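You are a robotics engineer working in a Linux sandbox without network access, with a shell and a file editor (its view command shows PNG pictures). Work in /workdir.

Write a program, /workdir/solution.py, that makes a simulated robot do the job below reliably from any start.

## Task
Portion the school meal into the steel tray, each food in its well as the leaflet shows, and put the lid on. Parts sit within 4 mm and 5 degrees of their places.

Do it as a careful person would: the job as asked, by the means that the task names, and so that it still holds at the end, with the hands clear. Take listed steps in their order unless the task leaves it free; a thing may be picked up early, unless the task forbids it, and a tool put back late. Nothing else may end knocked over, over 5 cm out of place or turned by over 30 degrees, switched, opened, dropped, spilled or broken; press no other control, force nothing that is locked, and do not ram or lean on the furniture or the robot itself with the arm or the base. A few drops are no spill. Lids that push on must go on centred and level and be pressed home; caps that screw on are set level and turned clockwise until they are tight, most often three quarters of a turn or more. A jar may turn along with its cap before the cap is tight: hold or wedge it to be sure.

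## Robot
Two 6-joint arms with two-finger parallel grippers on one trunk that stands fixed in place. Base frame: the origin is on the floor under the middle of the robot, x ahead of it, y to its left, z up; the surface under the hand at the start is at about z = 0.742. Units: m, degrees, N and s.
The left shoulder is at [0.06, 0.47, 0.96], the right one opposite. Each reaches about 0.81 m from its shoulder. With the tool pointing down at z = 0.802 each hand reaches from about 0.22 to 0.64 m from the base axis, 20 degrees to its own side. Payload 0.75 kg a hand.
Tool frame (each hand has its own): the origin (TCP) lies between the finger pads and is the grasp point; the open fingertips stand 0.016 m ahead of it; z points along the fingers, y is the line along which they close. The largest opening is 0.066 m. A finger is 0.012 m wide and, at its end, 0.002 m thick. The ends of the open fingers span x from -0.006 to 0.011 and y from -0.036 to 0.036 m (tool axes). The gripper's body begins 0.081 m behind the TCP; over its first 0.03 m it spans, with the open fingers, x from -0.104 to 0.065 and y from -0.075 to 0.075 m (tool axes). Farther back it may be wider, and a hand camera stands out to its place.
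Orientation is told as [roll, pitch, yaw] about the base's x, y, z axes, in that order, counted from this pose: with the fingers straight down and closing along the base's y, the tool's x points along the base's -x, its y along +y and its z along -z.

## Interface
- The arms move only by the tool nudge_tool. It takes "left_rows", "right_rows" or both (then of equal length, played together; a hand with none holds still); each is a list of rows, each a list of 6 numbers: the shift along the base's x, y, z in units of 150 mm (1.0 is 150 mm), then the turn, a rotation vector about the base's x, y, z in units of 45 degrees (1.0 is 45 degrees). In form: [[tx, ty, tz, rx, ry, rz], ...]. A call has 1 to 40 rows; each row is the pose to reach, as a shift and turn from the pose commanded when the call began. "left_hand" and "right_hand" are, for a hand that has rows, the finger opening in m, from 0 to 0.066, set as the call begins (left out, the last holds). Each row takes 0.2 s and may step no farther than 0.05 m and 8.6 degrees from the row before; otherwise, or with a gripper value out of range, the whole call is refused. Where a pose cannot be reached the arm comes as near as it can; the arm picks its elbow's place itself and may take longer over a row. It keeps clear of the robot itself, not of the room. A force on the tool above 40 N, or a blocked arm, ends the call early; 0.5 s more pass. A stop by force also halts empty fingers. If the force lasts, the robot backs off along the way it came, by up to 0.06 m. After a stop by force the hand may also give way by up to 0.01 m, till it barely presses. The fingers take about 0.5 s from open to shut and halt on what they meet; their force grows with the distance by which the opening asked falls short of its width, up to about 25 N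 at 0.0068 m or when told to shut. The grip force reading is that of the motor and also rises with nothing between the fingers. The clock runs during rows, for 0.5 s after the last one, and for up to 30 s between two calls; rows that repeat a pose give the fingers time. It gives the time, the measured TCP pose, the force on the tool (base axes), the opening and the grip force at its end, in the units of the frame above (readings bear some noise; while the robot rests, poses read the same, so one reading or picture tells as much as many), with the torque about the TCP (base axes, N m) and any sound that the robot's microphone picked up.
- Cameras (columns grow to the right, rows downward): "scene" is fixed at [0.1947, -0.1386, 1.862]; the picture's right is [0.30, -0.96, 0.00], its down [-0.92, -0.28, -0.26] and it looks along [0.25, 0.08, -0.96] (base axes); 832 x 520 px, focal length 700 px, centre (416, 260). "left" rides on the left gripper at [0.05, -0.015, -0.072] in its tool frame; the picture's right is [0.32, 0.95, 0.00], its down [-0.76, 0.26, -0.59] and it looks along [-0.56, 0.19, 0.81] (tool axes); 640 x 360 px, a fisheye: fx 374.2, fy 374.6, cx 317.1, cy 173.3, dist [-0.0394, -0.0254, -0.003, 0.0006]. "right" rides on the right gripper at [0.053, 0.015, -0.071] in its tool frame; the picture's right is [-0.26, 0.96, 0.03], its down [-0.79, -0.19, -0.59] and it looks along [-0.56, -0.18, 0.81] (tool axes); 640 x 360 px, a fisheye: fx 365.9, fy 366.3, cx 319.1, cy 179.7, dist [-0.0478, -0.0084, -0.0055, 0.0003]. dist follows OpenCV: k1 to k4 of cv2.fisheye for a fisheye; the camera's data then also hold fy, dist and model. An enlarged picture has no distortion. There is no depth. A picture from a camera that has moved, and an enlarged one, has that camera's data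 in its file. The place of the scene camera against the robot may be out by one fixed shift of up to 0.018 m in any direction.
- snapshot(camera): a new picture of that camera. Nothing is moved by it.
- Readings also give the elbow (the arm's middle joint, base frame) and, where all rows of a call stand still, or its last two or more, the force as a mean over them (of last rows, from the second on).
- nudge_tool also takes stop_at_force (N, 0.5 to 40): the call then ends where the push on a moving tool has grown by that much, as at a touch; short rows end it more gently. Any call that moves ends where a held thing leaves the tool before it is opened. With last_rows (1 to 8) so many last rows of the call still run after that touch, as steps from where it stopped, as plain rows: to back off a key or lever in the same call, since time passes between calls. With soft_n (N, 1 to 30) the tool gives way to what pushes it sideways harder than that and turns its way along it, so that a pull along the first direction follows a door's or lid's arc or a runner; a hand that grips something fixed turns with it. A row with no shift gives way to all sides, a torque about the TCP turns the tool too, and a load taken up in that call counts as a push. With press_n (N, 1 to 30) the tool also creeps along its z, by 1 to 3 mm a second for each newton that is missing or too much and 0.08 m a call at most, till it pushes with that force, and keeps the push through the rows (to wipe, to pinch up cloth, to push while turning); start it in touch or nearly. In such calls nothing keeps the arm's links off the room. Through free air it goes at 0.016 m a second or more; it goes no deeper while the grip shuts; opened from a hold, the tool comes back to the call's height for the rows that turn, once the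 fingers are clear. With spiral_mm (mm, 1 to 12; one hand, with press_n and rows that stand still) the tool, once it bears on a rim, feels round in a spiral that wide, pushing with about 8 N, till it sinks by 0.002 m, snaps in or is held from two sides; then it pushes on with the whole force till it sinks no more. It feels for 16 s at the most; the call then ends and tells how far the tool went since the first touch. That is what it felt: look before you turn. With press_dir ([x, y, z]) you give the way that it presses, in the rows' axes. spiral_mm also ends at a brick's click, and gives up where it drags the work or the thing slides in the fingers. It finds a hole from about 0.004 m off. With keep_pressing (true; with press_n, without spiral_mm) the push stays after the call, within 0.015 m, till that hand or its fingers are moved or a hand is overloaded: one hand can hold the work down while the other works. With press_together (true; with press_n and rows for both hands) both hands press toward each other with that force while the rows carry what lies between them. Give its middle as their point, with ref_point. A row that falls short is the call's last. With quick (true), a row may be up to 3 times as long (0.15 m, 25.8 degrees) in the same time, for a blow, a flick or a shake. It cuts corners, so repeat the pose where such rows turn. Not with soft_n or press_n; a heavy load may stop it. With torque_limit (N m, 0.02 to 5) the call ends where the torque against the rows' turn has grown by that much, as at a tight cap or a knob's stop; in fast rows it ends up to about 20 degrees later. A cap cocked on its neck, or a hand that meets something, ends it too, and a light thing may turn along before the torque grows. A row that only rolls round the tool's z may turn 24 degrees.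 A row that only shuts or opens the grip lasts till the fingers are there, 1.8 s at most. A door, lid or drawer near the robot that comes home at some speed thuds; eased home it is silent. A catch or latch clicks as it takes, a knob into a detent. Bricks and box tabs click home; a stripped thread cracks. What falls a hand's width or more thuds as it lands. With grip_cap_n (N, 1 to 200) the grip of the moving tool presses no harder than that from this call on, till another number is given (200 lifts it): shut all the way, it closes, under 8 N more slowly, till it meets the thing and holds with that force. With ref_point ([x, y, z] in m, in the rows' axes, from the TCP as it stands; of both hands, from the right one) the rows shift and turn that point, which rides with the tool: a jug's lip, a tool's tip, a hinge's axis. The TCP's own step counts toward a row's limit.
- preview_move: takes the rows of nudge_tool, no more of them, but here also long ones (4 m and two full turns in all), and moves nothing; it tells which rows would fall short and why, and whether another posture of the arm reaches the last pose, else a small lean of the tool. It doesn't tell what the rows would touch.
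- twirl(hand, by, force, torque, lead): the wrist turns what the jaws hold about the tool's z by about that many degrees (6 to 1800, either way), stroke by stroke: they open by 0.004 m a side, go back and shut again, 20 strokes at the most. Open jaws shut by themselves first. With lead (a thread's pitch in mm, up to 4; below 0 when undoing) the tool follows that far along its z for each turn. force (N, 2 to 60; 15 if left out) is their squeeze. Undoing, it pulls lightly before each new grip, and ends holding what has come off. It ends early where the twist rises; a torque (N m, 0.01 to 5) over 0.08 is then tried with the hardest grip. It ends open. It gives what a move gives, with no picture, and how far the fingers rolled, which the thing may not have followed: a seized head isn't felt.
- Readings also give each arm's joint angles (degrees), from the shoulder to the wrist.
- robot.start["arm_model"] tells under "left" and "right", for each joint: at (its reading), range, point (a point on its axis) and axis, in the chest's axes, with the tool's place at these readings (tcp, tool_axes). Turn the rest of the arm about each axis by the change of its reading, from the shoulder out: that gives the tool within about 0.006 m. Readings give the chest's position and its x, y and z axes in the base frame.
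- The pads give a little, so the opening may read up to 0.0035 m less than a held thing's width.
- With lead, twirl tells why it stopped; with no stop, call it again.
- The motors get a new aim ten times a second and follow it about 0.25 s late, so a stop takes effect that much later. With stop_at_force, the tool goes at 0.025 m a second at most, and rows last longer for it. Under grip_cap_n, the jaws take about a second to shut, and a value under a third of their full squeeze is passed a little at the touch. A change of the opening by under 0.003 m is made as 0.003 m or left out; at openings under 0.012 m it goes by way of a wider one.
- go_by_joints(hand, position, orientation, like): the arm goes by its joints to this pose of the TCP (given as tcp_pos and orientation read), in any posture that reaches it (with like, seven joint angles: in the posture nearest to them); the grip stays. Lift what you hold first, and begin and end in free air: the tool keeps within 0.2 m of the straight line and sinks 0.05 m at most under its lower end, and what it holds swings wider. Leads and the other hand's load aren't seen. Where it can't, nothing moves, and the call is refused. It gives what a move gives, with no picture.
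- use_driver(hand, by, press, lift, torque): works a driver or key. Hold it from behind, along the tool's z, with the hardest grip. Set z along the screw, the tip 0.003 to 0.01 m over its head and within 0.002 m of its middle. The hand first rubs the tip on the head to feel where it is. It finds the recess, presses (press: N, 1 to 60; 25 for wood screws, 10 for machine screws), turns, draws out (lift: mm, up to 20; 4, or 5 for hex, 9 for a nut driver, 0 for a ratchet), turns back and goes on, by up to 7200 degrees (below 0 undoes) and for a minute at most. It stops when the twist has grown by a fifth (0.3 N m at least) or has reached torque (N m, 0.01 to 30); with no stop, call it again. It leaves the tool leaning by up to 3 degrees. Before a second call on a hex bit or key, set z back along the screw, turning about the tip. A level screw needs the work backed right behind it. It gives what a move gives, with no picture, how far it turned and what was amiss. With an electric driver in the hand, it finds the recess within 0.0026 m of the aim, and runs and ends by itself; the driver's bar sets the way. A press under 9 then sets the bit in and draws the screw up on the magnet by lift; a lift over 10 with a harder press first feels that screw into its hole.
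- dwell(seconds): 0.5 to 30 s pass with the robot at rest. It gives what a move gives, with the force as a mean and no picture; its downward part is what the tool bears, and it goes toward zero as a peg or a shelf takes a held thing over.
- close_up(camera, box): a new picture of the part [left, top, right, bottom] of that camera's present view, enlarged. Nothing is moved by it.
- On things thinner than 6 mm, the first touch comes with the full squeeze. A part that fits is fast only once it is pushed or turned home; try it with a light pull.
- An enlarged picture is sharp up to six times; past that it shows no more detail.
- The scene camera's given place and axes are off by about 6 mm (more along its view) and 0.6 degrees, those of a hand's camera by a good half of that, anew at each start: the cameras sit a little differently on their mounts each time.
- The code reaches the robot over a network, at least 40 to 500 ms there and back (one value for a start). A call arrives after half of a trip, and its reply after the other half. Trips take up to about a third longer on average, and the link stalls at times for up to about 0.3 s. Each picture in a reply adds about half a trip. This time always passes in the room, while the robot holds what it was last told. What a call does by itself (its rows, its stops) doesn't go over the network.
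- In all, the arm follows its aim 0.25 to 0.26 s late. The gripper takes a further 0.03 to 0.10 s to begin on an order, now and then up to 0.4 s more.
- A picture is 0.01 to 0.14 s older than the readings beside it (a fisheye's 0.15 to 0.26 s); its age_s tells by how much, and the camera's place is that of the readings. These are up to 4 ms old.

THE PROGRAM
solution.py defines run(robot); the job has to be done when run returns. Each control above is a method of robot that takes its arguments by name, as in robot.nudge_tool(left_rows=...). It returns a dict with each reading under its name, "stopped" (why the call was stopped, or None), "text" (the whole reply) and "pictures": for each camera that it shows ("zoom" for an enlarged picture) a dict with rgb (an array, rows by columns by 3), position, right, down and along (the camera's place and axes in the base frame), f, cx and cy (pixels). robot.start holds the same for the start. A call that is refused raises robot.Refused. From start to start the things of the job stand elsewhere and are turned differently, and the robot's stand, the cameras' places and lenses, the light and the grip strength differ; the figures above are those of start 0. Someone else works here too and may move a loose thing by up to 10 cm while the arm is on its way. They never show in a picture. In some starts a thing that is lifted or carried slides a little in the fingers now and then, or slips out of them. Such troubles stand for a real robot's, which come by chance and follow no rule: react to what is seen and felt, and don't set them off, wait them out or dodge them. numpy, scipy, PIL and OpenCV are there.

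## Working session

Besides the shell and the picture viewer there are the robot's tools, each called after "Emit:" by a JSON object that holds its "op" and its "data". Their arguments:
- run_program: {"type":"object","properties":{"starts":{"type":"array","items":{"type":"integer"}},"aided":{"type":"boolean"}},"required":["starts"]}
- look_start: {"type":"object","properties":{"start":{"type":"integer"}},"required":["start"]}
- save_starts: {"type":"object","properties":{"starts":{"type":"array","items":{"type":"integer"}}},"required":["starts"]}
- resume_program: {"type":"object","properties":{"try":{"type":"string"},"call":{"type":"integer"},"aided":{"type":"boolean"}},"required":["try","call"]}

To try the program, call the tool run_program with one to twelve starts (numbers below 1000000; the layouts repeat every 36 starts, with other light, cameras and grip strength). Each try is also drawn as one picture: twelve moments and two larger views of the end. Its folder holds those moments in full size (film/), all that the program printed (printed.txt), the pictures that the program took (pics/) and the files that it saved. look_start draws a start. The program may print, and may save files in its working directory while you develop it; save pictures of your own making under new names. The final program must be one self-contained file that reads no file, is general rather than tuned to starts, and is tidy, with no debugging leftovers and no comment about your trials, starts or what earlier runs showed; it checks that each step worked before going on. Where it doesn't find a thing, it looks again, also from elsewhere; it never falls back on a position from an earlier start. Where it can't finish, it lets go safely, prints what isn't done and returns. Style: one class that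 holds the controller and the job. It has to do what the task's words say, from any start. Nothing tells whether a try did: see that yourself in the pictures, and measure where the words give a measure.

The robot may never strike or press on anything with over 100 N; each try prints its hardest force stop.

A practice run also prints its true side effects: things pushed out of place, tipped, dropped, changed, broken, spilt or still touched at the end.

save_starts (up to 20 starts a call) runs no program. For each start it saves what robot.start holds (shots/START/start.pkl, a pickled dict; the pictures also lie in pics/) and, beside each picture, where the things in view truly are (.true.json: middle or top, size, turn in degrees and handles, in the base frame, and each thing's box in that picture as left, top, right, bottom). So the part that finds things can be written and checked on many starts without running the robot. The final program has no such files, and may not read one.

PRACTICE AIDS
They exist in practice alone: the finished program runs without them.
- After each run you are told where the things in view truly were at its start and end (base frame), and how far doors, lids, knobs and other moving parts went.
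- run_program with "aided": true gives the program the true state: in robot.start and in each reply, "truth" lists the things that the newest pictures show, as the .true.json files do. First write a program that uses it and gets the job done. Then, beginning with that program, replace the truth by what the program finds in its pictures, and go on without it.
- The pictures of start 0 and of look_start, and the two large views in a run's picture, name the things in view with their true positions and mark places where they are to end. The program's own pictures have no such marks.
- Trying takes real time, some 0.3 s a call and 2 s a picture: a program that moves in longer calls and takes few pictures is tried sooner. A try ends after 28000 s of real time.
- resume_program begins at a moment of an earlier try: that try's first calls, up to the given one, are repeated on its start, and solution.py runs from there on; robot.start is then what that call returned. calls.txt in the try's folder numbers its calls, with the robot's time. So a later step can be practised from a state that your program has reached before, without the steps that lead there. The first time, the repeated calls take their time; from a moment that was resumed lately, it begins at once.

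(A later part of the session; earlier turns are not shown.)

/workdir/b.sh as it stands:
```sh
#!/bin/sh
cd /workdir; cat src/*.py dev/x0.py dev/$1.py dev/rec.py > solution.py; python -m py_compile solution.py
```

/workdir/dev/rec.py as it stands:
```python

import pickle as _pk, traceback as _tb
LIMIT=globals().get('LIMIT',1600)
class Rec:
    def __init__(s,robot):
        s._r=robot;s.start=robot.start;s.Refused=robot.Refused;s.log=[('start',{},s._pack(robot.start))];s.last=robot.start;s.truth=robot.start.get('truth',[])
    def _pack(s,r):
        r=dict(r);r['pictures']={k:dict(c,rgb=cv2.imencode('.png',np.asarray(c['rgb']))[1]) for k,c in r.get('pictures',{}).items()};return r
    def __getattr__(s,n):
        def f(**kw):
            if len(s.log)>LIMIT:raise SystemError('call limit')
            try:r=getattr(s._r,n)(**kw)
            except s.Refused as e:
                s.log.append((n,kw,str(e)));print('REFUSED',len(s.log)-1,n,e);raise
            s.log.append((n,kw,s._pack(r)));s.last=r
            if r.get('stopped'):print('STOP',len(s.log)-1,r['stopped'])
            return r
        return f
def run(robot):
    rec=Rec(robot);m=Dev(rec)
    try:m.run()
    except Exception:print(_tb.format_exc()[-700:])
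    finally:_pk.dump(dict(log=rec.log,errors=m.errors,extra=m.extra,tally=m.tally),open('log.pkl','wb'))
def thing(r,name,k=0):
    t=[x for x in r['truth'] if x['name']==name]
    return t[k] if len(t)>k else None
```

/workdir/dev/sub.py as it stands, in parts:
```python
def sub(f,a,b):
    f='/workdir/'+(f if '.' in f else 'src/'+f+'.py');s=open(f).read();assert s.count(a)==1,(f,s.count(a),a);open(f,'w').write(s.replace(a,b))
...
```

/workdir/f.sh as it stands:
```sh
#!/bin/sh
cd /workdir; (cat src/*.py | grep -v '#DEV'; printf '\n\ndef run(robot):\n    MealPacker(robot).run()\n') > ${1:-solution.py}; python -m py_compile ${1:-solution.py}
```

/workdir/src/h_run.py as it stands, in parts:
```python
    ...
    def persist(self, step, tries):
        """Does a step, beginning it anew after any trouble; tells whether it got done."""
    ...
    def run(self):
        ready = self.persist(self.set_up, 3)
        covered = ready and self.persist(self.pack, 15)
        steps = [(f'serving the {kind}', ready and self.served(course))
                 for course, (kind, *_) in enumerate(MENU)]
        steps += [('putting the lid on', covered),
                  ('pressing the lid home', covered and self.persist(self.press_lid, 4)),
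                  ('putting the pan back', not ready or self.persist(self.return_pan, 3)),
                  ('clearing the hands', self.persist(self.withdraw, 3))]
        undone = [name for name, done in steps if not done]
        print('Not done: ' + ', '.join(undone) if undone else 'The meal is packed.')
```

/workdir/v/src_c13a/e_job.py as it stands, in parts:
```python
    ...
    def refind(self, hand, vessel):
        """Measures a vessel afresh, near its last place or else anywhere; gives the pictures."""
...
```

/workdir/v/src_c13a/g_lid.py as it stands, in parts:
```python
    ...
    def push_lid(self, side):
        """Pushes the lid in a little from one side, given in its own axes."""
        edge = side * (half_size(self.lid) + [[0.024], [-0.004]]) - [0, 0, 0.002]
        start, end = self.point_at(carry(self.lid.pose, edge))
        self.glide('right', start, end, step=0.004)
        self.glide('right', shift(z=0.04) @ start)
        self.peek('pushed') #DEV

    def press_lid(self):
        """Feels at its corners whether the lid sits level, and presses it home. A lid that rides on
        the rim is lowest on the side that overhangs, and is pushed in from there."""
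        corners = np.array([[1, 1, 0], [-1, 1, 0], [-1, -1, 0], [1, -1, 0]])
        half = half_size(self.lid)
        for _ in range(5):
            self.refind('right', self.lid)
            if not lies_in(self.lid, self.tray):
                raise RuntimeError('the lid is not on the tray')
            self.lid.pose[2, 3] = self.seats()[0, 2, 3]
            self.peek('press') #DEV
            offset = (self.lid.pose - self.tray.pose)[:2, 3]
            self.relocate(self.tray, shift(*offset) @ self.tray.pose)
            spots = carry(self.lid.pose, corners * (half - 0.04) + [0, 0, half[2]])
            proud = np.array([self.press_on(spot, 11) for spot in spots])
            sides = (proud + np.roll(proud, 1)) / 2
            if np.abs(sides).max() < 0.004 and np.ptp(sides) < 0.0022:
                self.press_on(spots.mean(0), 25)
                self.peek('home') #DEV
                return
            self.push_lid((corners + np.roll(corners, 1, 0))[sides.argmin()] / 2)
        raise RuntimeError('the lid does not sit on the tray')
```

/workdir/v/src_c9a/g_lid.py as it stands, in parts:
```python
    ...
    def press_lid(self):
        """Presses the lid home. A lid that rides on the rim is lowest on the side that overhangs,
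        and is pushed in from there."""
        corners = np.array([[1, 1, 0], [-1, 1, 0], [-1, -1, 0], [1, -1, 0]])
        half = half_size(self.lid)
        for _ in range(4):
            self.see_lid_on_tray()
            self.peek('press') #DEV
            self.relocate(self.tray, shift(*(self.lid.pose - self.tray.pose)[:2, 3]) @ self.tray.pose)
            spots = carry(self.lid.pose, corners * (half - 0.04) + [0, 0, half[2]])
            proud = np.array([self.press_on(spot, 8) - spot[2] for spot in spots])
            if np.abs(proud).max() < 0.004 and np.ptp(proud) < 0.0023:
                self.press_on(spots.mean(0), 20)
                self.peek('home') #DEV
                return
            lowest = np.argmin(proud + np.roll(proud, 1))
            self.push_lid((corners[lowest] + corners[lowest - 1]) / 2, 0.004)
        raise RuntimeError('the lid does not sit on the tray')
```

Emit:
{"op": "run_program", "data": {"starts": [855,861,862,864,881,899]}}

```text
start 855: the program ran to its end; ended at 1930 s after 686 calls; force stops 0; side effects: none; picture: runs/078_start855/film.png
truly, at the start (base frame, m): school meal tray middle [0.529, -0.293, 0.768], turned 138.0 degrees; rice round middle [0.416, 0.17, 0.767], turned -166.0 degrees; rice round middle [0.399, 0.114, 0.767], turned 76.0 degrees; rice round middle [0.415, 0.025, 0.767], turned -172.0 degrees; tempeh block middle [0.489, 0.212, 0.757], turned -161.0 degrees; tempeh block middle [0.482, 0.129, 0.757], turned 134.0 degrees; fried drumstick middle [0.59, 0.098, 0.764], turned 105.0 degrees; corn cob piece middle [0.532, 0.064, 0.766], turned -62.0 degrees; watermelon piece middle [0.573, 0.207, 0.761], turned -99.0 degrees; school meal tray lid middle [0.559, -0.555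, 0.8], turned -13.0 degrees; serving pan middle [0.508, 0.128, 0.755], turned -78.0 degrees
truly, at the end (base frame, m): school meal tray middle [0.436, -0.267, 0.768], turned 139.0 degrees; rice round middle [0.339, -0.313, 0.767], turned 5.0 degrees; rice round middle [0.4, -0.243, 0.767], turned 64.0 degrees; rice round middle [0.37, -0.278, 0.767], turned 174.0 degrees; tempeh block middle [0.474, -0.299, 0.773], turned 48.0 degrees; tempeh block middle [0.476, -0.3, 0.757], turned 48.0 degrees; fried drumstick middle [0.416, -0.365, 0.764], turned -129.0 degrees; corn cob piece middle [0.531, -0.232, 0.766], turned 58.0 degrees; watermelon piece middle [0.459, -0.175, 0.76], turned 139.0 degrees; school meal tray lid middle [0.436, -0.268, 0.792], turned -41.0 degrees
The meal is packed.

start 861: the program ran to its end; ended at 2458 s after 837 calls; force stops 0; side effects: none; picture: runs/078_start861/film.png
truly, at the start (base frame, m): school meal tray middle [0.441, -0.159, 0.767], turned 176.0 degrees; rice round middle [0.288, 0.304, 0.768], turned 92.0 degrees; rice round middle [0.307, 0.232, 0.768], turned -32.0 degrees; rice round middle [0.326, 0.158, 0.768], turned -87.0 degrees; tempeh block middle [0.4, 0.337, 0.758], turned -62.0 degrees; tempeh block middle [0.372, 0.263, 0.758], turned -138.0 degrees; fried drumstick middle [0.467, 0.345, 0.764], turned -72.0 degrees; corn cob piece middle [0.419, 0.168, 0.767], turned -36.0 degrees; watermelon piece middle [0.503, 0.246, 0.761], turned -37.0 degrees; school meal tray lid middle [0.541, -0.377, 0.799], turned -99.0 degrees; serving pan middle [0.4, 0.266, 0.757], turned -78.0 degrees; serving glove box middle [0.699, 0.409, 0.773], turned -70.0 degrees; leaflet middle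 [0.729, 0.038, 0.868], turned -79.0 degrees
truly, at the end (base frame, m): school meal tray middle [0.413, -0.133, 0.767], turned 91.0 degrees; rice round middle [0.315, -0.096, 0.767], turned 141.0 degrees; rice round middle [0.407, -0.092, 0.767], turned 47.0 degrees; rice round middle [0.361, -0.093, 0.767], turned -112.0 degrees; tempeh block middle [0.415, -0.183, 0.757], turned 1.0 degrees; tempeh block middle [0.413, -0.183, 0.773], turned 0.0 degrees; fried drumstick middle [0.328, -0.183, 0.763], turned -178.0 degrees; corn cob piece middle [0.499, -0.182, 0.766], turned 23.0 degrees; watermelon piece middle [0.492, -0.092, 0.76], turned 92.0 degrees; school meal tray lid middle [0.411, -0.134, 0.791], turned -89.0 degrees
The meal is packed.

start 862: the program ran to its end; ended at 1765 s after 687 calls; force stops 0; side effects: none; picture: runs/078_start862/film.png
truly, at the start (base frame, m): school meal tray middle [0.574, -0.133, 0.762], turned 97.0 degrees; rice round middle [0.457, 0.106, 0.762], turned 35.0 degrees; rice round middle [0.35, 0.15, 0.762], turned 19.0 degrees; rice round middle [0.367, 0.052, 0.762], turned 140.0 degrees; tempeh block middle [0.427, 0.232, 0.752], turned -50.0 degrees; tempeh block middle [0.429, 0.161, 0.752], turned 151.0 degrees; fried drumstick middle [0.5, 0.249, 0.759], turned 117.0 degrees; corn cob piece middle [0.338, 0.203, 0.761], turned -99.0 degrees; watermelon piece middle [0.523, 0.14, 0.756], turned 134.0 degrees; school meal tray lid middle [0.559, -0.491, 0.793], turned -64.0 degrees; serving pan middle [0.442, 0.175, 0.751], turned -75.0 degrees
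truly, at the end (base frame, m): school meal tray middle [0.481, -0.252, 0.762], turned 126.0 degrees; rice round middle [0.382, -0.275, 0.761], turned -106.0 degrees; rice round middle [0.452, -0.221, 0.761], turned -15.0 degrees; rice round middle [0.418, -0.248, 0.761], turned -51.0 degrees; tempeh block middle [0.509, -0.291, 0.767], turned -144.0 degrees; tempeh block middle [0.509, -0.291, 0.752], turned 36.0 degrees; fried drumstick middle [0.441, -0.34, 0.758], turned -143.0 degrees; corn cob piece middle [0.576, -0.24, 0.76], turned -3.0 degrees; watermelon piece middle [0.521, -0.173, 0.755], turned 127.0 degrees; school meal tray lid middle [0.481, -0.253, 0.785], turned -53.0 degrees
The meal is packed.

start 864: the program ran to its end; ended at 4979 s after 1629 calls; force stops 0; side effects: none; picture: runs/078_start864/film.png
truly, at the start (base frame, m): school meal tray middle [0.436, -0.109, 0.765], turned -79.0 degrees; rice round middle [0.406, 0.309, 0.765], turned -38.0 degrees; rice round middle [0.41, 0.203, 0.765], turned 122.0 degrees; rice round middle [0.399, 0.138, 0.765], turned -16.0 degrees; tempeh block middle [0.484, 0.287, 0.755], turned 138.0 degrees; tempeh block middle [0.478, 0.216, 0.755], turned -167.0 degrees; fried drumstick middle [0.582, 0.239, 0.762], turned -34.0 degrees; corn cob piece middle [0.483, 0.148, 0.764], turned 17.0 degrees; watermelon piece middle [0.571, 0.16, 0.758], turned -85.0 degrees; school meal tray lid middle [0.431, -0.378, 0.797], turned 15.0 degrees; serving pan middle [0.49, 0.214, 0.754], turned -95.0 degrees; leaflet middle [0.762, -0.149, 0.886], turned -99.0 degrees
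truly, at the end (base frame, m): school meal tray middle [0.466, -0.03, 0.765], turned -104.0 degrees; rice round middle [0.552, -0.094, 0.764], turned -118.0 degrees; rice round middle [0.459, -0.072, 0.764], turned -119.0 degrees; rice round middle [0.506, -0.082, 0.764], turned 174.0 degrees; tempeh block middle [0.478, 0.022, 0.754], turned -12.0 degrees; tempeh block middle [0.478, 0.02, 0.77], turned -13.0 degrees; fried drumstick middle [0.563, -0.005, 0.761], turned -15.0 degrees; corn cob piece middle [0.396, 0.04, 0.763], turned -6.0 degrees; school meal tray lid middle [0.469, -0.028, 0.789], turned 76.0 degrees
Trouble: the tray is no longer where it was
Trouble: the lid does not sit on the tray
Trouble: the lid does not sit on the tray
Trouble: the lid does not sit on the tray
Trouble: the lid does not sit on the tray
Not done: pressing the lid home

start 881: the program ran to its end; ended at 2262 s after 820 calls; force stops 0; side effects: none; picture: runs/078_start881/film.png
truly, at the start (base frame, m): school meal tray middle [0.397, -0.131, 0.753], turned -9.0 degrees; rice round middle [0.451, 0.296, 0.752], turned 152.0 degrees; rice round middle [0.453, 0.232, 0.752], turned -84.0 degrees; rice round middle [0.427, 0.145, 0.752], turned -154.0 degrees; tempeh block middle [0.557, 0.308, 0.742], turned 60.0 degrees; tempeh block middle [0.537, 0.232, 0.742], turned 29.0 degrees; fried drumstick middle [0.627, 0.173, 0.749], turned 155.0 degrees; corn cob piece middle [0.534, 0.124, 0.751], turned -121.0 degrees; watermelon piece middle [0.619, 0.247, 0.746], turned 102.0 degrees; school meal tray lid middle [0.391, -0.387, 0.785], turned 89.0 degrees; serving pan middle [0.539, 0.216, 0.741], turned -100.0 degrees; lid stand middle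 [0.377, -0.38, 0.757], turned -106.0 degrees
truly, at the end (base frame, m): school meal tray middle [0.394, -0.117, 0.753], turned 76.0 degrees; rice round middle [0.399, -0.075, 0.752], turned 142.0 degrees; rice round middle [0.354, -0.064, 0.752], turned 33.0 degrees; rice round middle [0.308, -0.053, 0.752], turned -147.0 degrees; tempeh block middle [0.382, -0.166, 0.758], turned 166.0 degrees; tempeh block middle [0.383, -0.165, 0.742], turned 166.0 degrees; fried drumstick middle [0.297, -0.145, 0.749], turned 167.0 degrees; corn cob piece middle [0.467, -0.186, 0.751], turned -82.0 degrees; watermelon piece middle [0.485, -0.095, 0.745], turned 76.0 degrees; school meal tray lid middle [0.392, -0.118, 0.777], turned 76.0 degrees
The meal is packed.

start 899: the program ran to its end; ended at 2063 s after 842 calls; force stops 0; side effects: none; picture: runs/078_start899/film.png
truly, at the start (base frame, m): school meal tray middle [0.477, -0.246, 0.76], turned -5.0 degrees; rice round middle [0.43, 0.182, 0.761], turned -158.0 degrees; rice round middle [0.421, 0.077, 0.761], turned 138.0 degrees; rice round middle [0.427, 0.004, 0.761], turned 66.0 degrees; tempeh block middle [0.484, 0.19, 0.751], turned -84.0 degrees; tempeh block middle [0.501, 0.12, 0.751], turned -7.0 degrees; fried drumstick middle [0.59, 0.041, 0.757], turned 109.0 degrees; corn cob piece middle [0.511, 0.039, 0.76], turned -77.0 degrees; watermelon piece middle [0.605, 0.167, 0.754], turned -164.0 degrees; school meal tray lid middle [0.416, -0.62, 0.792], turned 32.0 degrees; serving pan middle [0.509, 0.106, 0.75], turned -90.0 degrees
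truly, at the end (base frame, m): school meal tray middle [0.468, -0.245, 0.76], turned 36.0 degrees; rice round middle [0.445, -0.142, 0.76], turned 141.0 degrees; rice round middle [0.501, -0.218, 0.76], turned -166.0 degrees; rice round middle [0.472, -0.18, 0.76], turned 43.0 degrees; tempeh block middle [0.43, -0.272, 0.766], turned 125.0 degrees; tempeh block middle [0.426, -0.273, 0.75], turned -55.0 degrees; fried drumstick middle [0.378, -0.202, 0.756], turned 128.0 degrees; watermelon piece middle [0.549, -0.286, 0.753], turned 36.0 degrees; school meal tray lid middle [0.469, -0.247, 0.784], turned 36.0 degrees; lid stand middle [0.416, -0.62, 0.765], turned -92.0 degrees
The meal is packed.
```

```bash
cd /workdir/dev && cat >> ends.txt <<'E'
855 436 -267 139; r 339 -313; r 400 -243; r 370 -278; t 474 -299 48; t 476 -300 48; d 416 -365 -129; c 531 -232; m 459 -175 139; l 436 -268 -41
861 413 -133 91; r 315 -96; r 407 -92; r 361 -93; t 415 -183 1; t 413 -183 0; d 328 -183 -178; c 499 -182; m 492 -92 92; l 411 -134 -89
862 481 -252 126; r 382 -275; r 452 -221; r 418 -248; t 509 -291 -144; t 509 -291 36; d 441 -340 -143; c 576 -240; m 521 -173 127; l 481 -253 -53
864 466 -30 -104; r 552 -94; r 459 -72; r 506 -82; t 478 22 -12; t 478 20 -13; d 563 -5 -15; c 396 40; l 469 -28 76
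881 394 -117 76; r 399 -75; r 354 -64; r 308 -53; t 382 -166 166; t 383 -165 166; d 297 -145 167; c 467 -186; m 485 -95 76; l 392 -118 76
899 468 -245 36; r 445 -142; r 501 -218; r 472 -180; t 430 -272 125; t 426 -273 -55; d 378 -202 128; m 549 -286 36; l 469 -247 36
E
python score.py - < ends.txt | tail -11 | head -6; ls ../runs/078_start864/pics | tail -8; wc -l ../runs/078_start864/calls.txt
```

```text
855 sc1.007 r0.6 r0.9 r0.4 t1.3/1 t2.7/1 d1.4/2 c2.5 m3.3/0 l1.0/0 t[-1.8  2. ] c[-2.3 -1. ] m[-3.2 -1. ]
861 sc0.986 r3.1 r1.0 r1.0 t2.0/0 t1.2/1 d0.9/1 c1.9 m1.5/1 l2.2/0 r[0.5 3.1] l[2. 1.]
862 sc0.961 r1.4 r1.6 r1.1 t0.5/0 t0.5/0 d1.0/1 c2.0 m1.2/1 l1.0/1
864 sc1.004 r1.3 r1.3 r1.8 t4.0/2 t2.0/1 d1.0/1 c1.9 l3.6/0 t[-1.4  3.7] l[2.4 2.7]
881 sc1.007 r1.0 r1.0 r1.4 t0.9/0 t1.6/0 d2.0/1 c1.2 m2.1/0 l2.2/0 l[1.7 1.5]
899 sc0.986 r0.1 r2.2 r0.7 t2.2/1 t2.2/1 d1.2/2 m1.2/0 l2.2/0 r[-2.1 -0.8] t[1.5 1.6] l[-2.2  0.4]
960_zoom.json
960_zoom.png
963_zoom.json
963_zoom.png
966_zoom.json
966_zoom.png
998_zoom.json
998_zoom.png
1629 ../runs/078_start864/calls.txt
```

View /workdir/runs/078_start864/film.png

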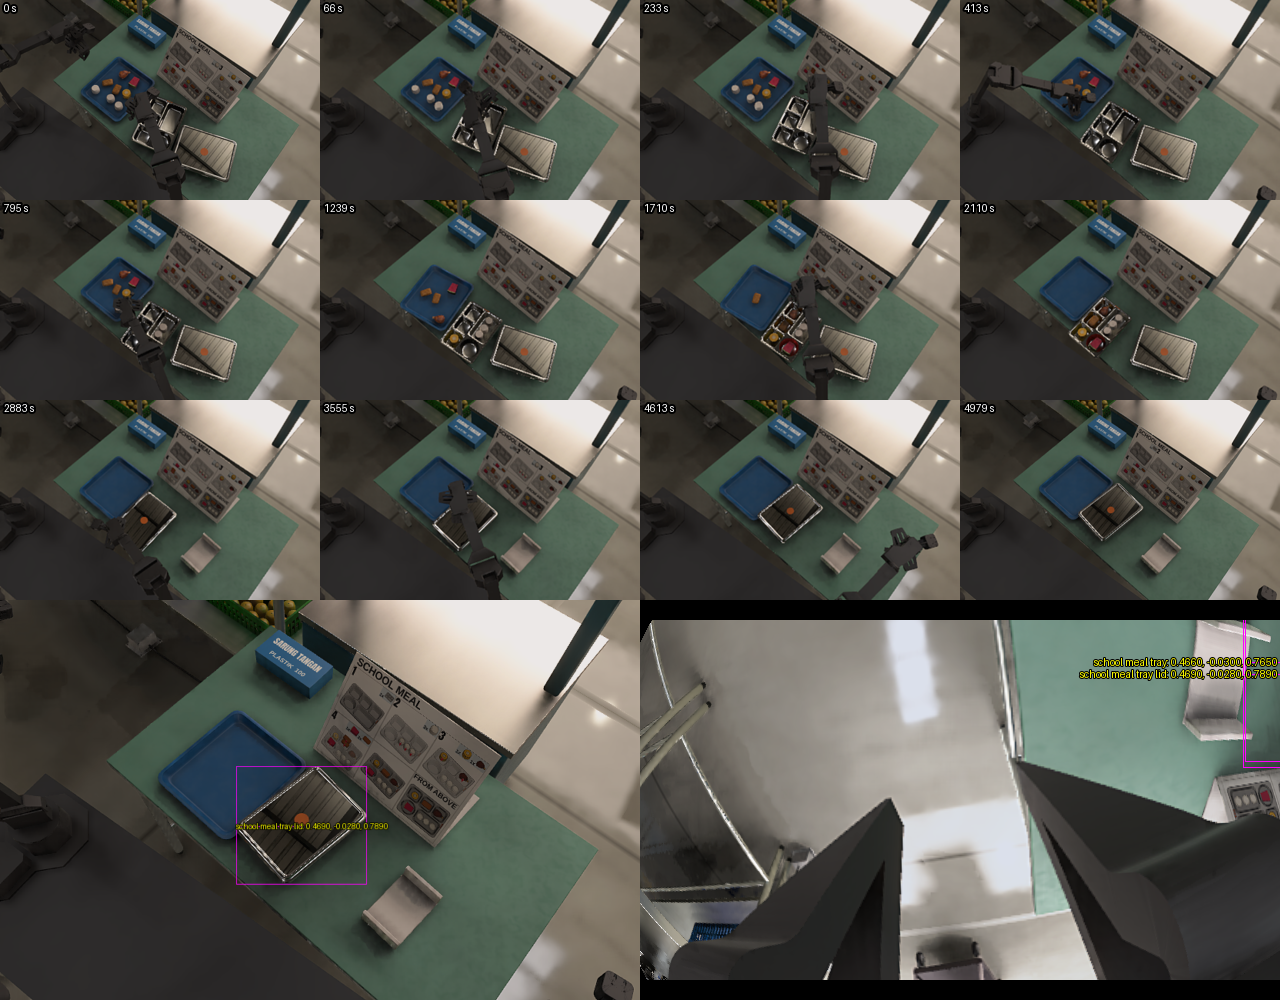

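```bash
cd /workdir && ./b.sh x5 && grep -n "LIMIT" dev/rec.py | head -3; for d in runs/04[2-5]* runs/05[0-2]*; do awk -v d=${d#runs/} '$2=="press"{z=$5; s=s" |z"z; n=0} $2=="proud"{n++; if(n<5)s=s sprintf(" %.1f",$3*1000)} END{print substr(d,10) s}' $d/say.txt; done | tr -d ',' | cut -c1-150
```

```text
3:LIMIT=globals().get('LIMIT',1600)
11:            if len(s.log)>LIMIT:raise SystemError('call limit')
12 |z41.1 2.2 2.1 2.1 2.1
2
27 |z42.6 2.8 6.8 7.3 3.5 |z39.6 2.2 1.4 2.3 2.9
299 |z41.4 4.1 3.7 6.4 6.9 |z39.4 3.3 2.8 1.9 2.4
35 |z44.3 6.5 6.2 2.5 5.4 |z41.3 4.7 1.8 1.7 4.8 |z39.3 1.0 1.3 1.4 1.3
400 |z42.4 5.9 6.2 2.1 1.7 |z40.4 1.2 1.3 1.0 0.7
2 |z40.9 2.8 2.6 5.8 6.2 |z37.9 2.2 2.0 1.6 2.1
507 |z40.9 3.1 5.1 4.3 1.6 |z38.9 2.2 1.8 0.5 1.5
510 |z38.0 1.1 0.7 0.9 1.2
512 |z41.1 5.8 2.4 2.3 5.8 |z39.1 2.2 1.8 1.9 2.0
514 |z39.5 0.5 1.4 1.4 0.4
522 |z39.6 2.6 2.5 1.9 2.3
523 |z39.3 1.1 1.8 1.3 1.0
524 |z42.5 6.2 3.1 3.3 1.3 |z39.5 1.4 3.1 3.4 1.5
526 |z39.6 1.5 1.3 1.5 1.5
527 |z37.9 1.8 1.6 1.7 1.6
528 |z39.6 2.6 2.0 1.9 2.4
535
535 |z39.8 1.1 1.5 1.6 1.4
536 |z40.5 1.3 2.1 2.1 1.3
537 |z39.3 1.7 2.2 2.4 1.8
538 |z37.8 0.9 0.9 1.5 1.5
540 |z45.6 8.8 8.9 4.8 8.8 |z42.6 8.9 4.1 3.9 8.2 |z39.6 3.7 3.3 3.1 3.2
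545 |z41.1 3.7 3.1 3.3 3.6
576 |z39.5 2.5 3.4 2.8 2.2
577 |z39.2 2.5 1.6 1.6 2.2
581 |z41.0 3.0 2.6 2.9 3.2
597 |z42.2 2.3 6.7 7.0 2.6 |z39.2 1.5 1.5 1.9 2.0
601 |z39.3 1.9 2.1 1.6 1.6
605 |z39.2 2.2 1.4 1.5 1.9
577 |z42.2 2.1 1.8 2.0 2.0
581 |z41.0 3.1 2.4 2.6 3.0
612 |z39.6 3.8 3.8 4.1 3.4
620 |z39.1 2.9 2.9 3.2 3.3
631 |z39.3 2.1 3.1 2.8 1.9
646 |z37.9 1.0 1.8 1.8 1.1
612 |z44.6 8.1 8.4 3.9 6.4 |z41.6 6.5 3.7 3.3 5.8 |z39.6 2.6 3.1 3.0 2.1
620 |z39.2 3.7 3.3 2.9 3.3
649 |z39.2 1.7 2.3 1.9 1.5
657 |z41.1 2.1 0.5 0.5 0.4
666 |z39.6 2.4 2.1 1.9 1.7
675 |z39.7 1.3 0.8 1.0 1.8
```

Emit:
{"op": "run_program", "data": {"starts": [864], "aided": true}}

```text
start 864: the program ran to its end; ended at 4665 s after 1600 calls; force stops 0; side effects: none; picture: runs/079_start864/film.png
truly, at the start (base frame, m): school meal tray middle [0.436, -0.109, 0.765], turned -79.0 degrees; rice round middle [0.406, 0.309, 0.765], turned -38.0 degrees; rice round middle [0.41, 0.203, 0.765], turned 122.0 degrees; rice round middle [0.399, 0.138, 0.765], turned -16.0 degrees; tempeh block middle [0.484, 0.287, 0.755], turned 138.0 degrees; tempeh block middle [0.478, 0.216, 0.755], turned -167.0 degrees; fried drumstick middle [0.582, 0.239, 0.762], turned -34.0 degrees; corn cob piece middle [0.483, 0.148, 0.764], turned 17.0 degrees; watermelon piece middle [0.571, 0.16, 0.758], turned -85.0 degrees; school meal tray lid middle [0.431, -0.378, 0.797], turned 15.0 degrees; serving pan middle [0.49, 0.214, 0.754], turned -95.0 degrees; leaflet middle [0.762, -0.149, 0.886], turned -99.0 degrees
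truly, at the end (base frame, m): school meal tray middle [0.382, -0.17, 0.765], turned -74.0 degrees; rice round middle [0.397, -0.209, 0.764], turned 87.0 degrees; rice round middle [0.487, -0.183, 0.764], turned 63.0 degrees; rice round middle [0.445, -0.196, 0.764], turned 43.0 degrees; tempeh block middle [0.368, -0.12, 0.754], turned 14.0 degrees; tempeh block middle [0.37, -0.121, 0.77], turned 16.0 degrees; fried drumstick middle [0.452, -0.1, 0.761], turned 19.0 degrees; corn cob piece middle [0.285, -0.145, 0.763], turned 52.0 degrees; school meal tray lid middle [0.384, -0.172, 0.789], turned 106.0 degrees
Trouble: the rice does not lie as it was put
Trouble: the melon does not lie as it was put
Trouble: the lid does not sit on the tray
Trouble: the lid does not sit on the tray
Trouble: the lid does not sit on the tray
d
    self.peek('press') #DEV
    ~~~~~~~~~^^^^^^^^^
  File "solution.py", line 2094, in peek
    s.look('scene',middle_of(s.tray),.24);l,t=s.tpose(s.lid),s.tpose(s.tray)
    ~~~~~~^^^^^^^^^^^^^^^^^^^^^^^^^^^^^^^
  File "solution.py", line 1065, in look
    return self.picture(camera, (x / z, y / z), 1.6 * radius / z)
           ~~~~~~~~~~~~^^^^^^^^^^^^^^^^^^^^^^^^^^^^^^^^^^^^^^^^^^
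  File "solution.py", line 1027, in picture
    reply = self.robot.close_up(camera=camera, box=[int(b) for b in (*first, *first + extent)])
  File "solution.py", line 2118, in f
    if len(s.log)>LIMIT:raise SystemError('call limit')
                        ^^^^^^^^^^^^^^^^^^^^^^^^^^^^^^^
SystemError: call limit
```

```bash
cd /workdir; awk '$2=="press"{z=$5; s=s" |z"z; n=0} $2=="proud"{n++; if(n<5)s=s sprintf(" %.1f",$3*1000)} END{print s}' runs/079_start864/say.txt | tr -d ',' | cut -c1-420; grep -E " (under|down|hooked|low|rim|out|TROUBLE) " runs/079_start864/say.txt | grep -E "tray|under|TROU" | cut -c1-150 | head -14; cd dev; python score.py runs/079_start864 | head -1
```

```text
 |z39.6 4.0 4.2 3.7 3.2 |z39.6 4.2 4.3 3.6 3.4 |z39.6 4.3 4.4 3.5 3.6 |z39.6 4.4 4.3 3.8 3.6 |z39.6 4.5 4.3 3.7 3.8 |z39.6 4.5 4.3 3.6 3.7 |z39.6 4.7 4.5 3.8 3.5 |z39.6 4.5 4.5 3.8 3.8 |z39.6 4.6 4.3 3.9 3.8 |z39.6 4.6 4.6 3.8 3.9 |z39.6 4.7 4.5 3.6 3.9 |z39.6 4.6 4.6 3.7 3.9 |z39.6 4.9 4.5 3.8 3.9 |z39.6 4.8 4.7 3.9 4.2 |z39.6 4.8 4.4 3.7 4.1 |z39.6 5.0 4.6 3.8 4.1
122 TROUBLE RuntimeError('the rice does not lie as it was put') [('pack', 2025), ('portion', 2003), ('serve', 1965), ('transfer', 1558)]
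515 TROUBLE RuntimeError('the melon does not lie as it was put') [('pack', 2025), ('portion', 2003), ('serve', 1965), ('transfer', 1558)]
845 under 132.724 21.4545 None [-0.06, 0.109] 30 0 False [42, 20] [30, 19, 21]
849 under 146.6703 10.9091 30.9091 [-0.08, 0.109] 15 0 False [42, 20] [30, 19, 21]
852 under 146.6703 9.0909 9.0909 [-0.08, 0.109] 15 0 False [42, 20] [30, 19, 21]
870 down [1.0, 18.0, 72.6, 20.0, 0.0, 0.0] tray [0.0, 0.0, 0.0, 0.0, 0.0, -0.1]
872 hooked [2.0, 7.0, 74.6, 20.0, 0.0, 0.0] tray [-1.0, -1.0, 0.0, 0.0, 0.0, -0.1]
876 low [3.0, 0.0, 54.6, 8.0, 0.0, 0.0] tray [-1.0, -1.0, 0.0, 0.0, 0.0, -0.1]
878 rim [2.0, -1.0, 39.6, 0.0, 0.0, 0.0] tray [-1.0, -1.0, 0.0, 0.0, 0.0, -0.1]
881 out [2.0, -1.0, 39.6, 0.0, 0.0, 0.0] tray [-1.0, -1.0, 0.0, 0.0, 0.0, -0.1]
1104 TROUBLE RuntimeError('the lid does not sit on the tray') [('press_lid', 1923)]
1326 TROUBLE RuntimeError('the lid does not sit on the tray') [('press_lid', 1923)]
1543 TROUBLE RuntimeError('the lid does not sit on the tray') [('press_lid', 1923)]
1600 TROUBLE SystemError('call limit') [('press_lid', 1912), ('peek', 2094), ('look', 1065), ('picture', 1027), ('f', 2118)]
079_start864 r1.3 r1.6 r1.6 c1.2 t2.3/2 t1.6/0 m1.7/1 d1.7/3 l2.8/0
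```

```bash
cd /workdir/dev && cat > e_.py <<'E'
from sub import *
sub('g_lid',"""        for _ in range(5):
            self.refind('right', self.lid)""","""        for pushes in range(4):
            self.refind('right', self.lid)""")
sub('g_lid',"""            sides = (proud + np.roll(proud, 1)) / 2
            if np.abs(sides).max() < 0.004 and np.ptp(sides) < 0.0022:
""","""            if np.ptp(proud) < 0.0025 and abs(proud.mean()) < 0.0055 + 0.001 * pushes:
""")
sub('g_lid',"""            self.push_lid((corners + np.roll(corners, 1, 0))[sides.argmin()] / 2)
""","""            lowest = np.argmin(proud + np.roll(proud, 1))
            self.push_lid((corners[lowest] + corners[lowest - 1]) / 2)
""")
sub('h_run',"self.persist(self.press_lid, 4)","self.persist(self.press_lid, 3)")
E
python e_.py; cd ..; ./s.sh 079_start864 112 122; ./s.sh 079_start864 508 515; sed -n '/def transfer(/,$p' src/e_job.py
```

```text
117 down [0.5 -0.2 1.1 -0.1 0 0.1]
122 rice m0.55 s1.00 [1.1 -0.5 0.3] err [0.7 1.7 -0.1]
122 TROUBLE RuntimeError('the rice does not lie as it was put') [('pack' 2025) ('portion' 2003) ('serve' 1965) ('transfer' 1558)]
510 down [1.2 -1.1 1.5 -0.1 -0.3 0]
515 melon m0.53 s1.00 [3.7 -0.9 0.7 0 0 0.5] err [-1.8 1.1 -0.1 0 0 -0.2]
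515 TROUBLE RuntimeError('the melon does not lie as it was put') [('pack' 2025) ('portion' 2003) ('serve' 1965) ('transfer' 1558)]
    def transfer(self, way):
        """Moves a food as planned and sees how it lies; on trouble, it goes back where it was."""
        self.say('==', way.food.kind, way.hand, way.cost, 'lean %.0f' % np.degrees(np.arccos(-way.grip[2, 2]))) #DEV
        hand = way.hand
        self.pick(way)
        try:
            goal = self.carry_over(hand, way.goal)
            self.check_hold(hand)
            self.set_down(hand, goal)
        except RuntimeError:
            self.reading = self.robot.dwell(seconds=1)
            if self.held[hand] and abs(self.gap(hand) - way.width) < 0.01:
                self.travel(hand, way.food.pose @ inv(self.held[hand].pose))
                self.set_down(hand, way.food.pose)
            raise
        food = self.foods[-1]
        if lies_in(food, self.tray):
            self.check_served(hand, [f for f in self.foods if distance(f, food) < 0.06])
        else:
            seen = self.measure(food, [self.look(hand, middle_of(food), 0.08)])
            food.pose = seen.pose
            if not self.recognised(seen):
                self.foods.remove(food)
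        if self.missing():
            raise RuntimeError(f'the {self.missing()[0]} does not lie as it was put')
```

```bash
cd /workdir && ./f.sh && cp -r src v/src_c13b && cp solution.py v/final_c13b.py && diff v/final_c13a.py solution.py
```

```text
1875c1875
<         for _ in range(5):
---
>         for pushes in range(4):
1884,1885c1884
<             sides = (proud + np.roll(proud, 1)) / 2
<             if np.abs(sides).max() < 0.004 and np.ptp(sides) < 0.0022:
---
>             if np.ptp(proud) < 0.0025 and abs(proud.mean()) < 0.0055 + 0.001 * pushes:
1888c1887,1888
<             self.push_lid((corners + np.roll(corners, 1, 0))[sides.argmin()] / 2)
---
>             lowest = np.argmin(proud + np.roll(proud, 1))
>             self.push_lid((corners[lowest] + corners[lowest - 1]) / 2)
2029c2029
<                   ('pressing the lid home', covered and self.persist(self.press_lid, 4)),
---
>                   ('pressing the lid home', covered and self.persist(self.press_lid, 3)),
```

Emit:
{"op": "run_program", "data": {"starts": [900,905,910,914,920,927]}}

```text
start 900: the program ran to its end; ended at 2246 s after 841 calls; force stops 0; side effects: none; picture: runs/080_start900/film.png
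truly, at the start (base frame, m): school meal tray middle [0.436, -0.109, 0.765], turned -79.0 degrees; rice round middle [0.406, 0.309, 0.765], turned -38.0 degrees; rice round middle [0.41, 0.203, 0.765], turned 122.0 degrees; rice round middle [0.399, 0.138, 0.765], turned -16.0 degrees; tempeh block middle [0.484, 0.287, 0.755], turned 138.0 degrees; tempeh block middle [0.478, 0.216, 0.755], turned -167.0 degrees; fried drumstick middle [0.582, 0.239, 0.762], turned -34.0 degrees; corn cob piece middle [0.483, 0.148, 0.764], turned 17.0 degrees; watermelon piece middle [0.571, 0.16, 0.758], turned -85.0 degrees; school meal tray lid middle [0.431, -0.378, 0.797], turned 15.0 degrees; serving pan middle [0.49, 0.214, 0.754], turned -95.0 degrees; leaflet middle [0.762, -0.149, 0.886], turned -99.0 degrees
truly, at the end (base frame, m): school meal tray middle [0.381, -0.06, 0.765], turned -93.0 degrees; rice round middle [0.477, -0.105, 0.764], turned -131.0 degrees; rice round middle [0.384, -0.101, 0.764], turned -137.0 degrees; rice round middle [0.43, -0.104, 0.764], turned -153.0 degrees; tempeh block middle [0.382, -0.008, 0.754], turned -4.0 degrees; tempeh block middle [0.384, -0.01, 0.77], turned 178.0 degrees; fried drumstick middle [0.471, -0.014, 0.761], turned -2.0 degrees; corn cob piece middle [0.297, -0.006, 0.763], turned 12.0 degrees; school meal tray lid middle [0.38, -0.061, 0.789], turned 87.0 degrees
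The meal is packed.

start 905: the program ran to its end; ended at 1609 s after 613 calls; force stops 0; side effects: none; picture: runs/080_start905/film.png
truly, at the start (base frame, m): school meal tray middle [0.375, -0.369, 0.771], turned -145.0 degrees; rice round middle [0.406, 0.072, 0.771], turned -120.0 degrees; rice round middle [0.369, 0.021, 0.771], turned 148.0 degrees; rice round middle [0.333, -0.069, 0.771], turned 22.0 degrees; tempeh block middle [0.489, 0.043, 0.761], turned -53.0 degrees; tempeh block middle [0.463, -0.037, 0.761], turned -170.0 degrees; fried drumstick middle [0.604, -0.023, 0.767], turned 74.0 degrees; corn cob piece middle [0.427, -0.112, 0.77], turned 130.0 degrees; watermelon piece middle [0.545, -0.095, 0.764], turned 78.0 degrees; school meal tray lid middle [0.318, -0.631, 0.805], turned -2.0 degrees; leaflet middle [0.733, -0.394, 0.886], turned -94.0 degrees; serving pan middle [0.476, -0.028, 0.759], turned -107.0 degrees
truly, at the end (base frame, m): school meal tray middle [0.413, -0.327, 0.771], turned -103.0 degrees; rice round middle [0.503, -0.392, 0.771], turned -171.0 degrees; rice round middle [0.409, -0.371, 0.771], turned 87.0 degrees; rice round middle [0.455, -0.382, 0.771], turned 6.0 degrees; tempeh block middle [0.425, -0.276, 0.777], turned 167.0 degrees; tempeh block middle [0.426, -0.276, 0.76], turned 165.0 degrees; fried drumstick middle [0.513, -0.297, 0.767], turned -12.0 degrees; watermelon piece middle [0.321, -0.35, 0.764], turned -103.0 degrees; school meal tray lid middle [0.412, -0.328, 0.796], turned 78.0 degrees; lid stand middle [0.319, -0.649, 0.776], turned -116.0 degrees
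The meal is packed.

start 910: the program ran to its end; ended at 2006 s after 655 calls; force stops 0; side effects: none; picture: runs/080_start910/film.png
truly, at the start (base frame, m): school meal tray middle [0.529, -0.219, 0.758], turned 89.0 degrees; rice round middle [0.313, 0.14, 0.758], turned -143.0 degrees; rice round middle [0.313, 0.068, 0.758], turned -7.0 degrees; rice round middle [0.427, -0.031, 0.758], turned -86.0 degrees; tempeh block middle [0.409, 0.156, 0.748], turned -45.0 degrees; tempeh block middle [0.414, 0.068, 0.748], turned 109.0 degrees; fried drumstick middle [0.533, 0.116, 0.755], turned -106.0 degrees; corn cob piece middle [0.349, -0.006, 0.757], turned 101.0 degrees; watermelon piece middle [0.509, 0.029, 0.751], turned 36.0 degrees; school meal tray lid middle [0.644, -0.557, 0.79], turned 98.0 degrees; serving pan middle [0.433, 0.075, 0.747], turned -85.0 degrees
truly, at the end (base frame, m): school meal tray middle [0.51, -0.238, 0.758], turned 48.0 degrees; rice round middle [0.466, -0.139, 0.757], turned -53.0 degrees; rice round middle [0.537, -0.203, 0.757], turned -117.0 degrees; rice round middle [0.501, -0.172, 0.757], turned -102.0 degrees; tempeh block middle [0.476, -0.274, 0.747], turned 138.0 degrees; tempeh block middle [0.477, -0.274, 0.763], turned -44.0 degrees; fried drumstick middle [0.412, -0.215, 0.754], turned 138.0 degrees; corn cob piece middle [0.542, -0.333, 0.756], turned -51.0 degrees; watermelon piece middle [0.599, -0.262, 0.75], turned 49.0 degrees; school meal tray lid middle [0.512, -0.236, 0.782], turned 48.0 degrees
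The meal is packed.

start 914: the program ran to its end; ended at 1786 s after 697 calls; force stops 0; side effects: none; picture: runs/080_start914/film.png
truly, at the start (base frame, m): school meal tray middle [0.675, -0.159, 0.761], turned -113.0 degrees; rice round middle [0.3, 0.173, 0.761], turned -146.0 degrees; rice round middle [0.367, 0.084, 0.761], turned -120.0 degrees; rice round middle [0.401, 0.007, 0.761], turned -169.0 degrees; tempeh block middle [0.386, 0.229, 0.751], turned 66.0 degrees; tempeh block middle [0.448, 0.139, 0.751], turned -36.0 degrees; fried drumstick middle [0.494, 0.261, 0.758], turned 161.0 degrees; corn cob piece middle [0.467, 0.068, 0.76], turned 175.0 degrees; watermelon piece middle [0.56, 0.138, 0.755], turned 32.0 degrees; school meal tray lid middle [0.753, -0.369, 0.794], turned -38.0 degrees; serving pan middle [0.428, 0.145, 0.75], turned -56.0 degrees; serving glove box middle [0.697, 0.387, 0.768], turned 78.0 degrees
truly, at the end (base frame, m): school meal tray middle [0.546, -0.217, 0.761], turned -53.0 degrees; rice round middle [0.651, -0.191, 0.761], turned -153.0 degrees; rice round middle [0.575, -0.248, 0.761], turned -141.0 degrees; rice round middle [0.614, -0.219, 0.761], turned -162.0 degrees; tempeh block middle [0.517, -0.176, 0.767], turned 35.0 degrees; tempeh block middle [0.517, -0.176, 0.75], turned -145.0 degrees; fried drumstick middle [0.588, -0.124, 0.757], turned 38.0 degrees; corn cob piece middle [0.448, -0.227, 0.76], turned -21.0 degrees; watermelon piece middle [0.506, -0.298, 0.754], turned -53.0 degrees; school meal tray lid middle [0.545, -0.215, 0.786], turned -53.0 degrees
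The meal is packed.

start 920: the program ran to its end; ended at 1718 s after 606 calls; force stops 0; side effects: none; picture: runs/080_start920/film.png
truly, at the start (base frame, m): school meal tray middle [0.49, -0.168, 0.765], turned 89.0 degrees; rice round middle [0.371, 0.207, 0.765], turned -120.0 degrees; rice round middle [0.392, 0.094, 0.765], turned -92.0 degrees; rice round middle [0.484, 0.051, 0.765], turned -108.0 degrees; tempeh block middle [0.473, 0.212, 0.755], turned 8.0 degrees; tempeh block middle [0.46, 0.114, 0.755], turned -101.0 degrees; fried drumstick middle [0.548, 0.168, 0.762], turned -53.0 degrees; corn cob piece middle [0.394, 0.036, 0.764], turned -72.0 degrees; watermelon piece middle [0.572, 0.069, 0.758], turned -67.0 degrees; school meal tray lid middle [0.521, -0.461, 0.798], turned -127.0 degrees; serving pan middle [0.478, 0.118, 0.754], turned -85.0 degrees; leaflet middle [0.802, -0.099, 0.88], turned -88.0 degrees
truly, at the end (base frame, m): school meal tray middle [0.452, -0.158, 0.765], turned 90.0 degrees; rice round middle [0.354, -0.117, 0.764], turned 57.0 degrees; rice round middle [0.402, -0.116, 0.764], turned -91.0 degrees; rice round middle [0.45, -0.117, 0.764], turned 180.0 degrees; tempeh block middle [0.452, -0.208, 0.771], turned -180.0 degrees; tempeh block middle [0.452, -0.209, 0.754], turned 178.0 degrees; fried drumstick middle [0.365, -0.207, 0.761], turned -179.0 degrees; corn cob piece middle [0.539, -0.208, 0.763], turned -9.0 degrees; school meal tray lid middle [0.451, -0.159, 0.789], turned -91.0 degrees
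The meal is packed.

start 927: the program ran to its end; ended at 2240 s after 770 calls; force stops 0; side effects: none; picture: runs/080_start927/film.png
truly, at the start (base frame, m): school meal tray middle [0.529, -0.293, 0.768], turned 138.0 degrees; rice round middle [0.416, 0.17, 0.767], turned -166.0 degrees; rice round middle [0.399, 0.114, 0.767], turned 76.0 degrees; rice round middle [0.415, 0.025, 0.767], turned -172.0 degrees; tempeh block middle [0.489, 0.212, 0.757], turned -161.0 degrees; tempeh block middle [0.482, 0.129, 0.757], turned 134.0 degrees; fried drumstick middle [0.59, 0.098, 0.764], turned 105.0 degrees; corn cob piece middle [0.532, 0.064, 0.766], turned -62.0 degrees; watermelon piece middle [0.573, 0.207, 0.761], turned -99.0 degrees; school meal tray lid middle [0.559, -0.555, 0.8], turned -13.0 degrees; serving pan middle [0.508, 0.128, 0.755], turned -78.0 degrees
truly, at the end (base frame, m): school meal tray middle [0.447, -0.261, 0.768], turned 139.0 degrees; rice round middle [0.351, -0.308, 0.767], turned 36.0 degrees; rice round middle [0.412, -0.236, 0.767], turned 65.0 degrees; rice round middle [0.383, -0.272, 0.767], turned -152.0 degrees; tempeh block middle [0.485, -0.294, 0.773], turned -131.0 degrees; tempeh block middle [0.486, -0.295, 0.757], turned -132.0 degrees; fried drumstick middle [0.425, -0.36, 0.764], turned -130.0 degrees; corn cob piece middle [0.543, -0.227, 0.766], turned 60.0 degrees; watermelon piece middle [0.47, -0.172, 0.76], turned 138.0 degrees; school meal tray lid middle [0.446, -0.262, 0.792], turned -41.0 degrees
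The meal is packed.
```

```bash
cd /workdir/dev && cat >> ends.txt <<'E'
900 381 -60 -93; r 477 -105; r 384 -101; r 430 -104; t 382 -8 -4; t 384 -10 178; d 471 -14 -2; c 297 -6; l 380 -61 87
905 413 -327 -103; r 503 -392; r 409 -371; r 455 -382; t 425 -276 167; t 426 -276 165; d 513 -297 -12; m 321 -350 -103; l 412 -328 78
910 510 -238 48; r 466 -139; r 537 -203; r 501 -172; t 476 -274 138; t 477 -274 -44; d 412 -215 138; c 542 -333; m 599 -262 49; l 512 -236 48
914 546 -217 -53; r 651 -191; r 575 -248; r 614 -219; t 517 -176 35; t 517 -176 -145; d 588 -124 38; c 448 -227; m 506 -298 -53; l 545 -215 -53
920 452 -158 90; r 354 -117; r 402 -116; r 450 -117; t 452 -208 -180; t 452 -209 178; d 365 -207 -179; c 539 -208; l 451 -159 -91
927 447 -261 139; r 351 -308; r 412 -236; r 383 -272; t 485 -294 -131; t 486 -295 -132; d 425 -360 -130; c 543 -227; m 470 -172 138; l 446 -262 -41
E
python score.py - < ends.txt | tail -11 | head -6; python t112.py 900 905 920 899 | awk 'NR%2'
```

```text
900 sc1.004 r2.7 r1.8 r1.3 t3.2/1 t0.4/1 d2.0/1 c0.6 l1.4/0 r[-0.3  2.6] t[-2.2  2.3]
905 sc1.035 r1.0 r1.2 r0.3 t1.2/0 t1.5/2 d1.4/1 m0.8/0 l1.4/1
910 sc1.000 r1.9 r2.1 r1.0 t0.7/0 t0.7/2 d0.4/0 c1.6 m1.4/1 l2.8/0 l[-0.1 -2.8]
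914 sc1.011 r0.5 r0.7 r1.0 t1.0/2 t1.0/2 d0.8/1 c2.6 m1.8/0 l2.2/0 c[2.4 1.1] l[0.4 2.2]
920 sc1.000 r1.4 r1.6 r3.0 t0.7/0 t1.6/2 d0.9/1 c1.3 l1.4/1 r[-2.6  1.4]
927 sc1.007 r1.2 r0.6 r2.3 t0.7/0 t1.9/1 d0.9/1 c2.3 m1.3/1 l1.4/0 r[-1.7  1.6] c[-2.2  0.4]
900 780_zoom.json 0.64 r1.1/0(0.9) r1.9/0(0.8) r1.0/0(0.9) c4.2/0(1.0) d0.6/0(1.0) m5.4/0(0.8) t0.7/0(1.0)
905 580_zoom.json 0.60 r0.8/0(0.9) r0.7/0(0.8) r0.4/0(0.6) c1.2/0(0.9) d1.0/1(0.9) m4.0/2(0.8) t1.9/0(0.9)
920 578_zoom.json 0.72 r0.3/0(0.8) r1.7/0(0.8) r1.7/0(0.8) c1.6/0(0.9) d0.8/0(0.9) m1.8/1(1.0) t0.4/0(1.0)
899 818_zoom.json 0.87 r0.6/0(0.9) r1.3/0(1.0) r1.3/0(0.8) c1.4/0(0.8) d1.1/2(0.9) m1.2/0(1.0) t1.6/1(1.0)
```

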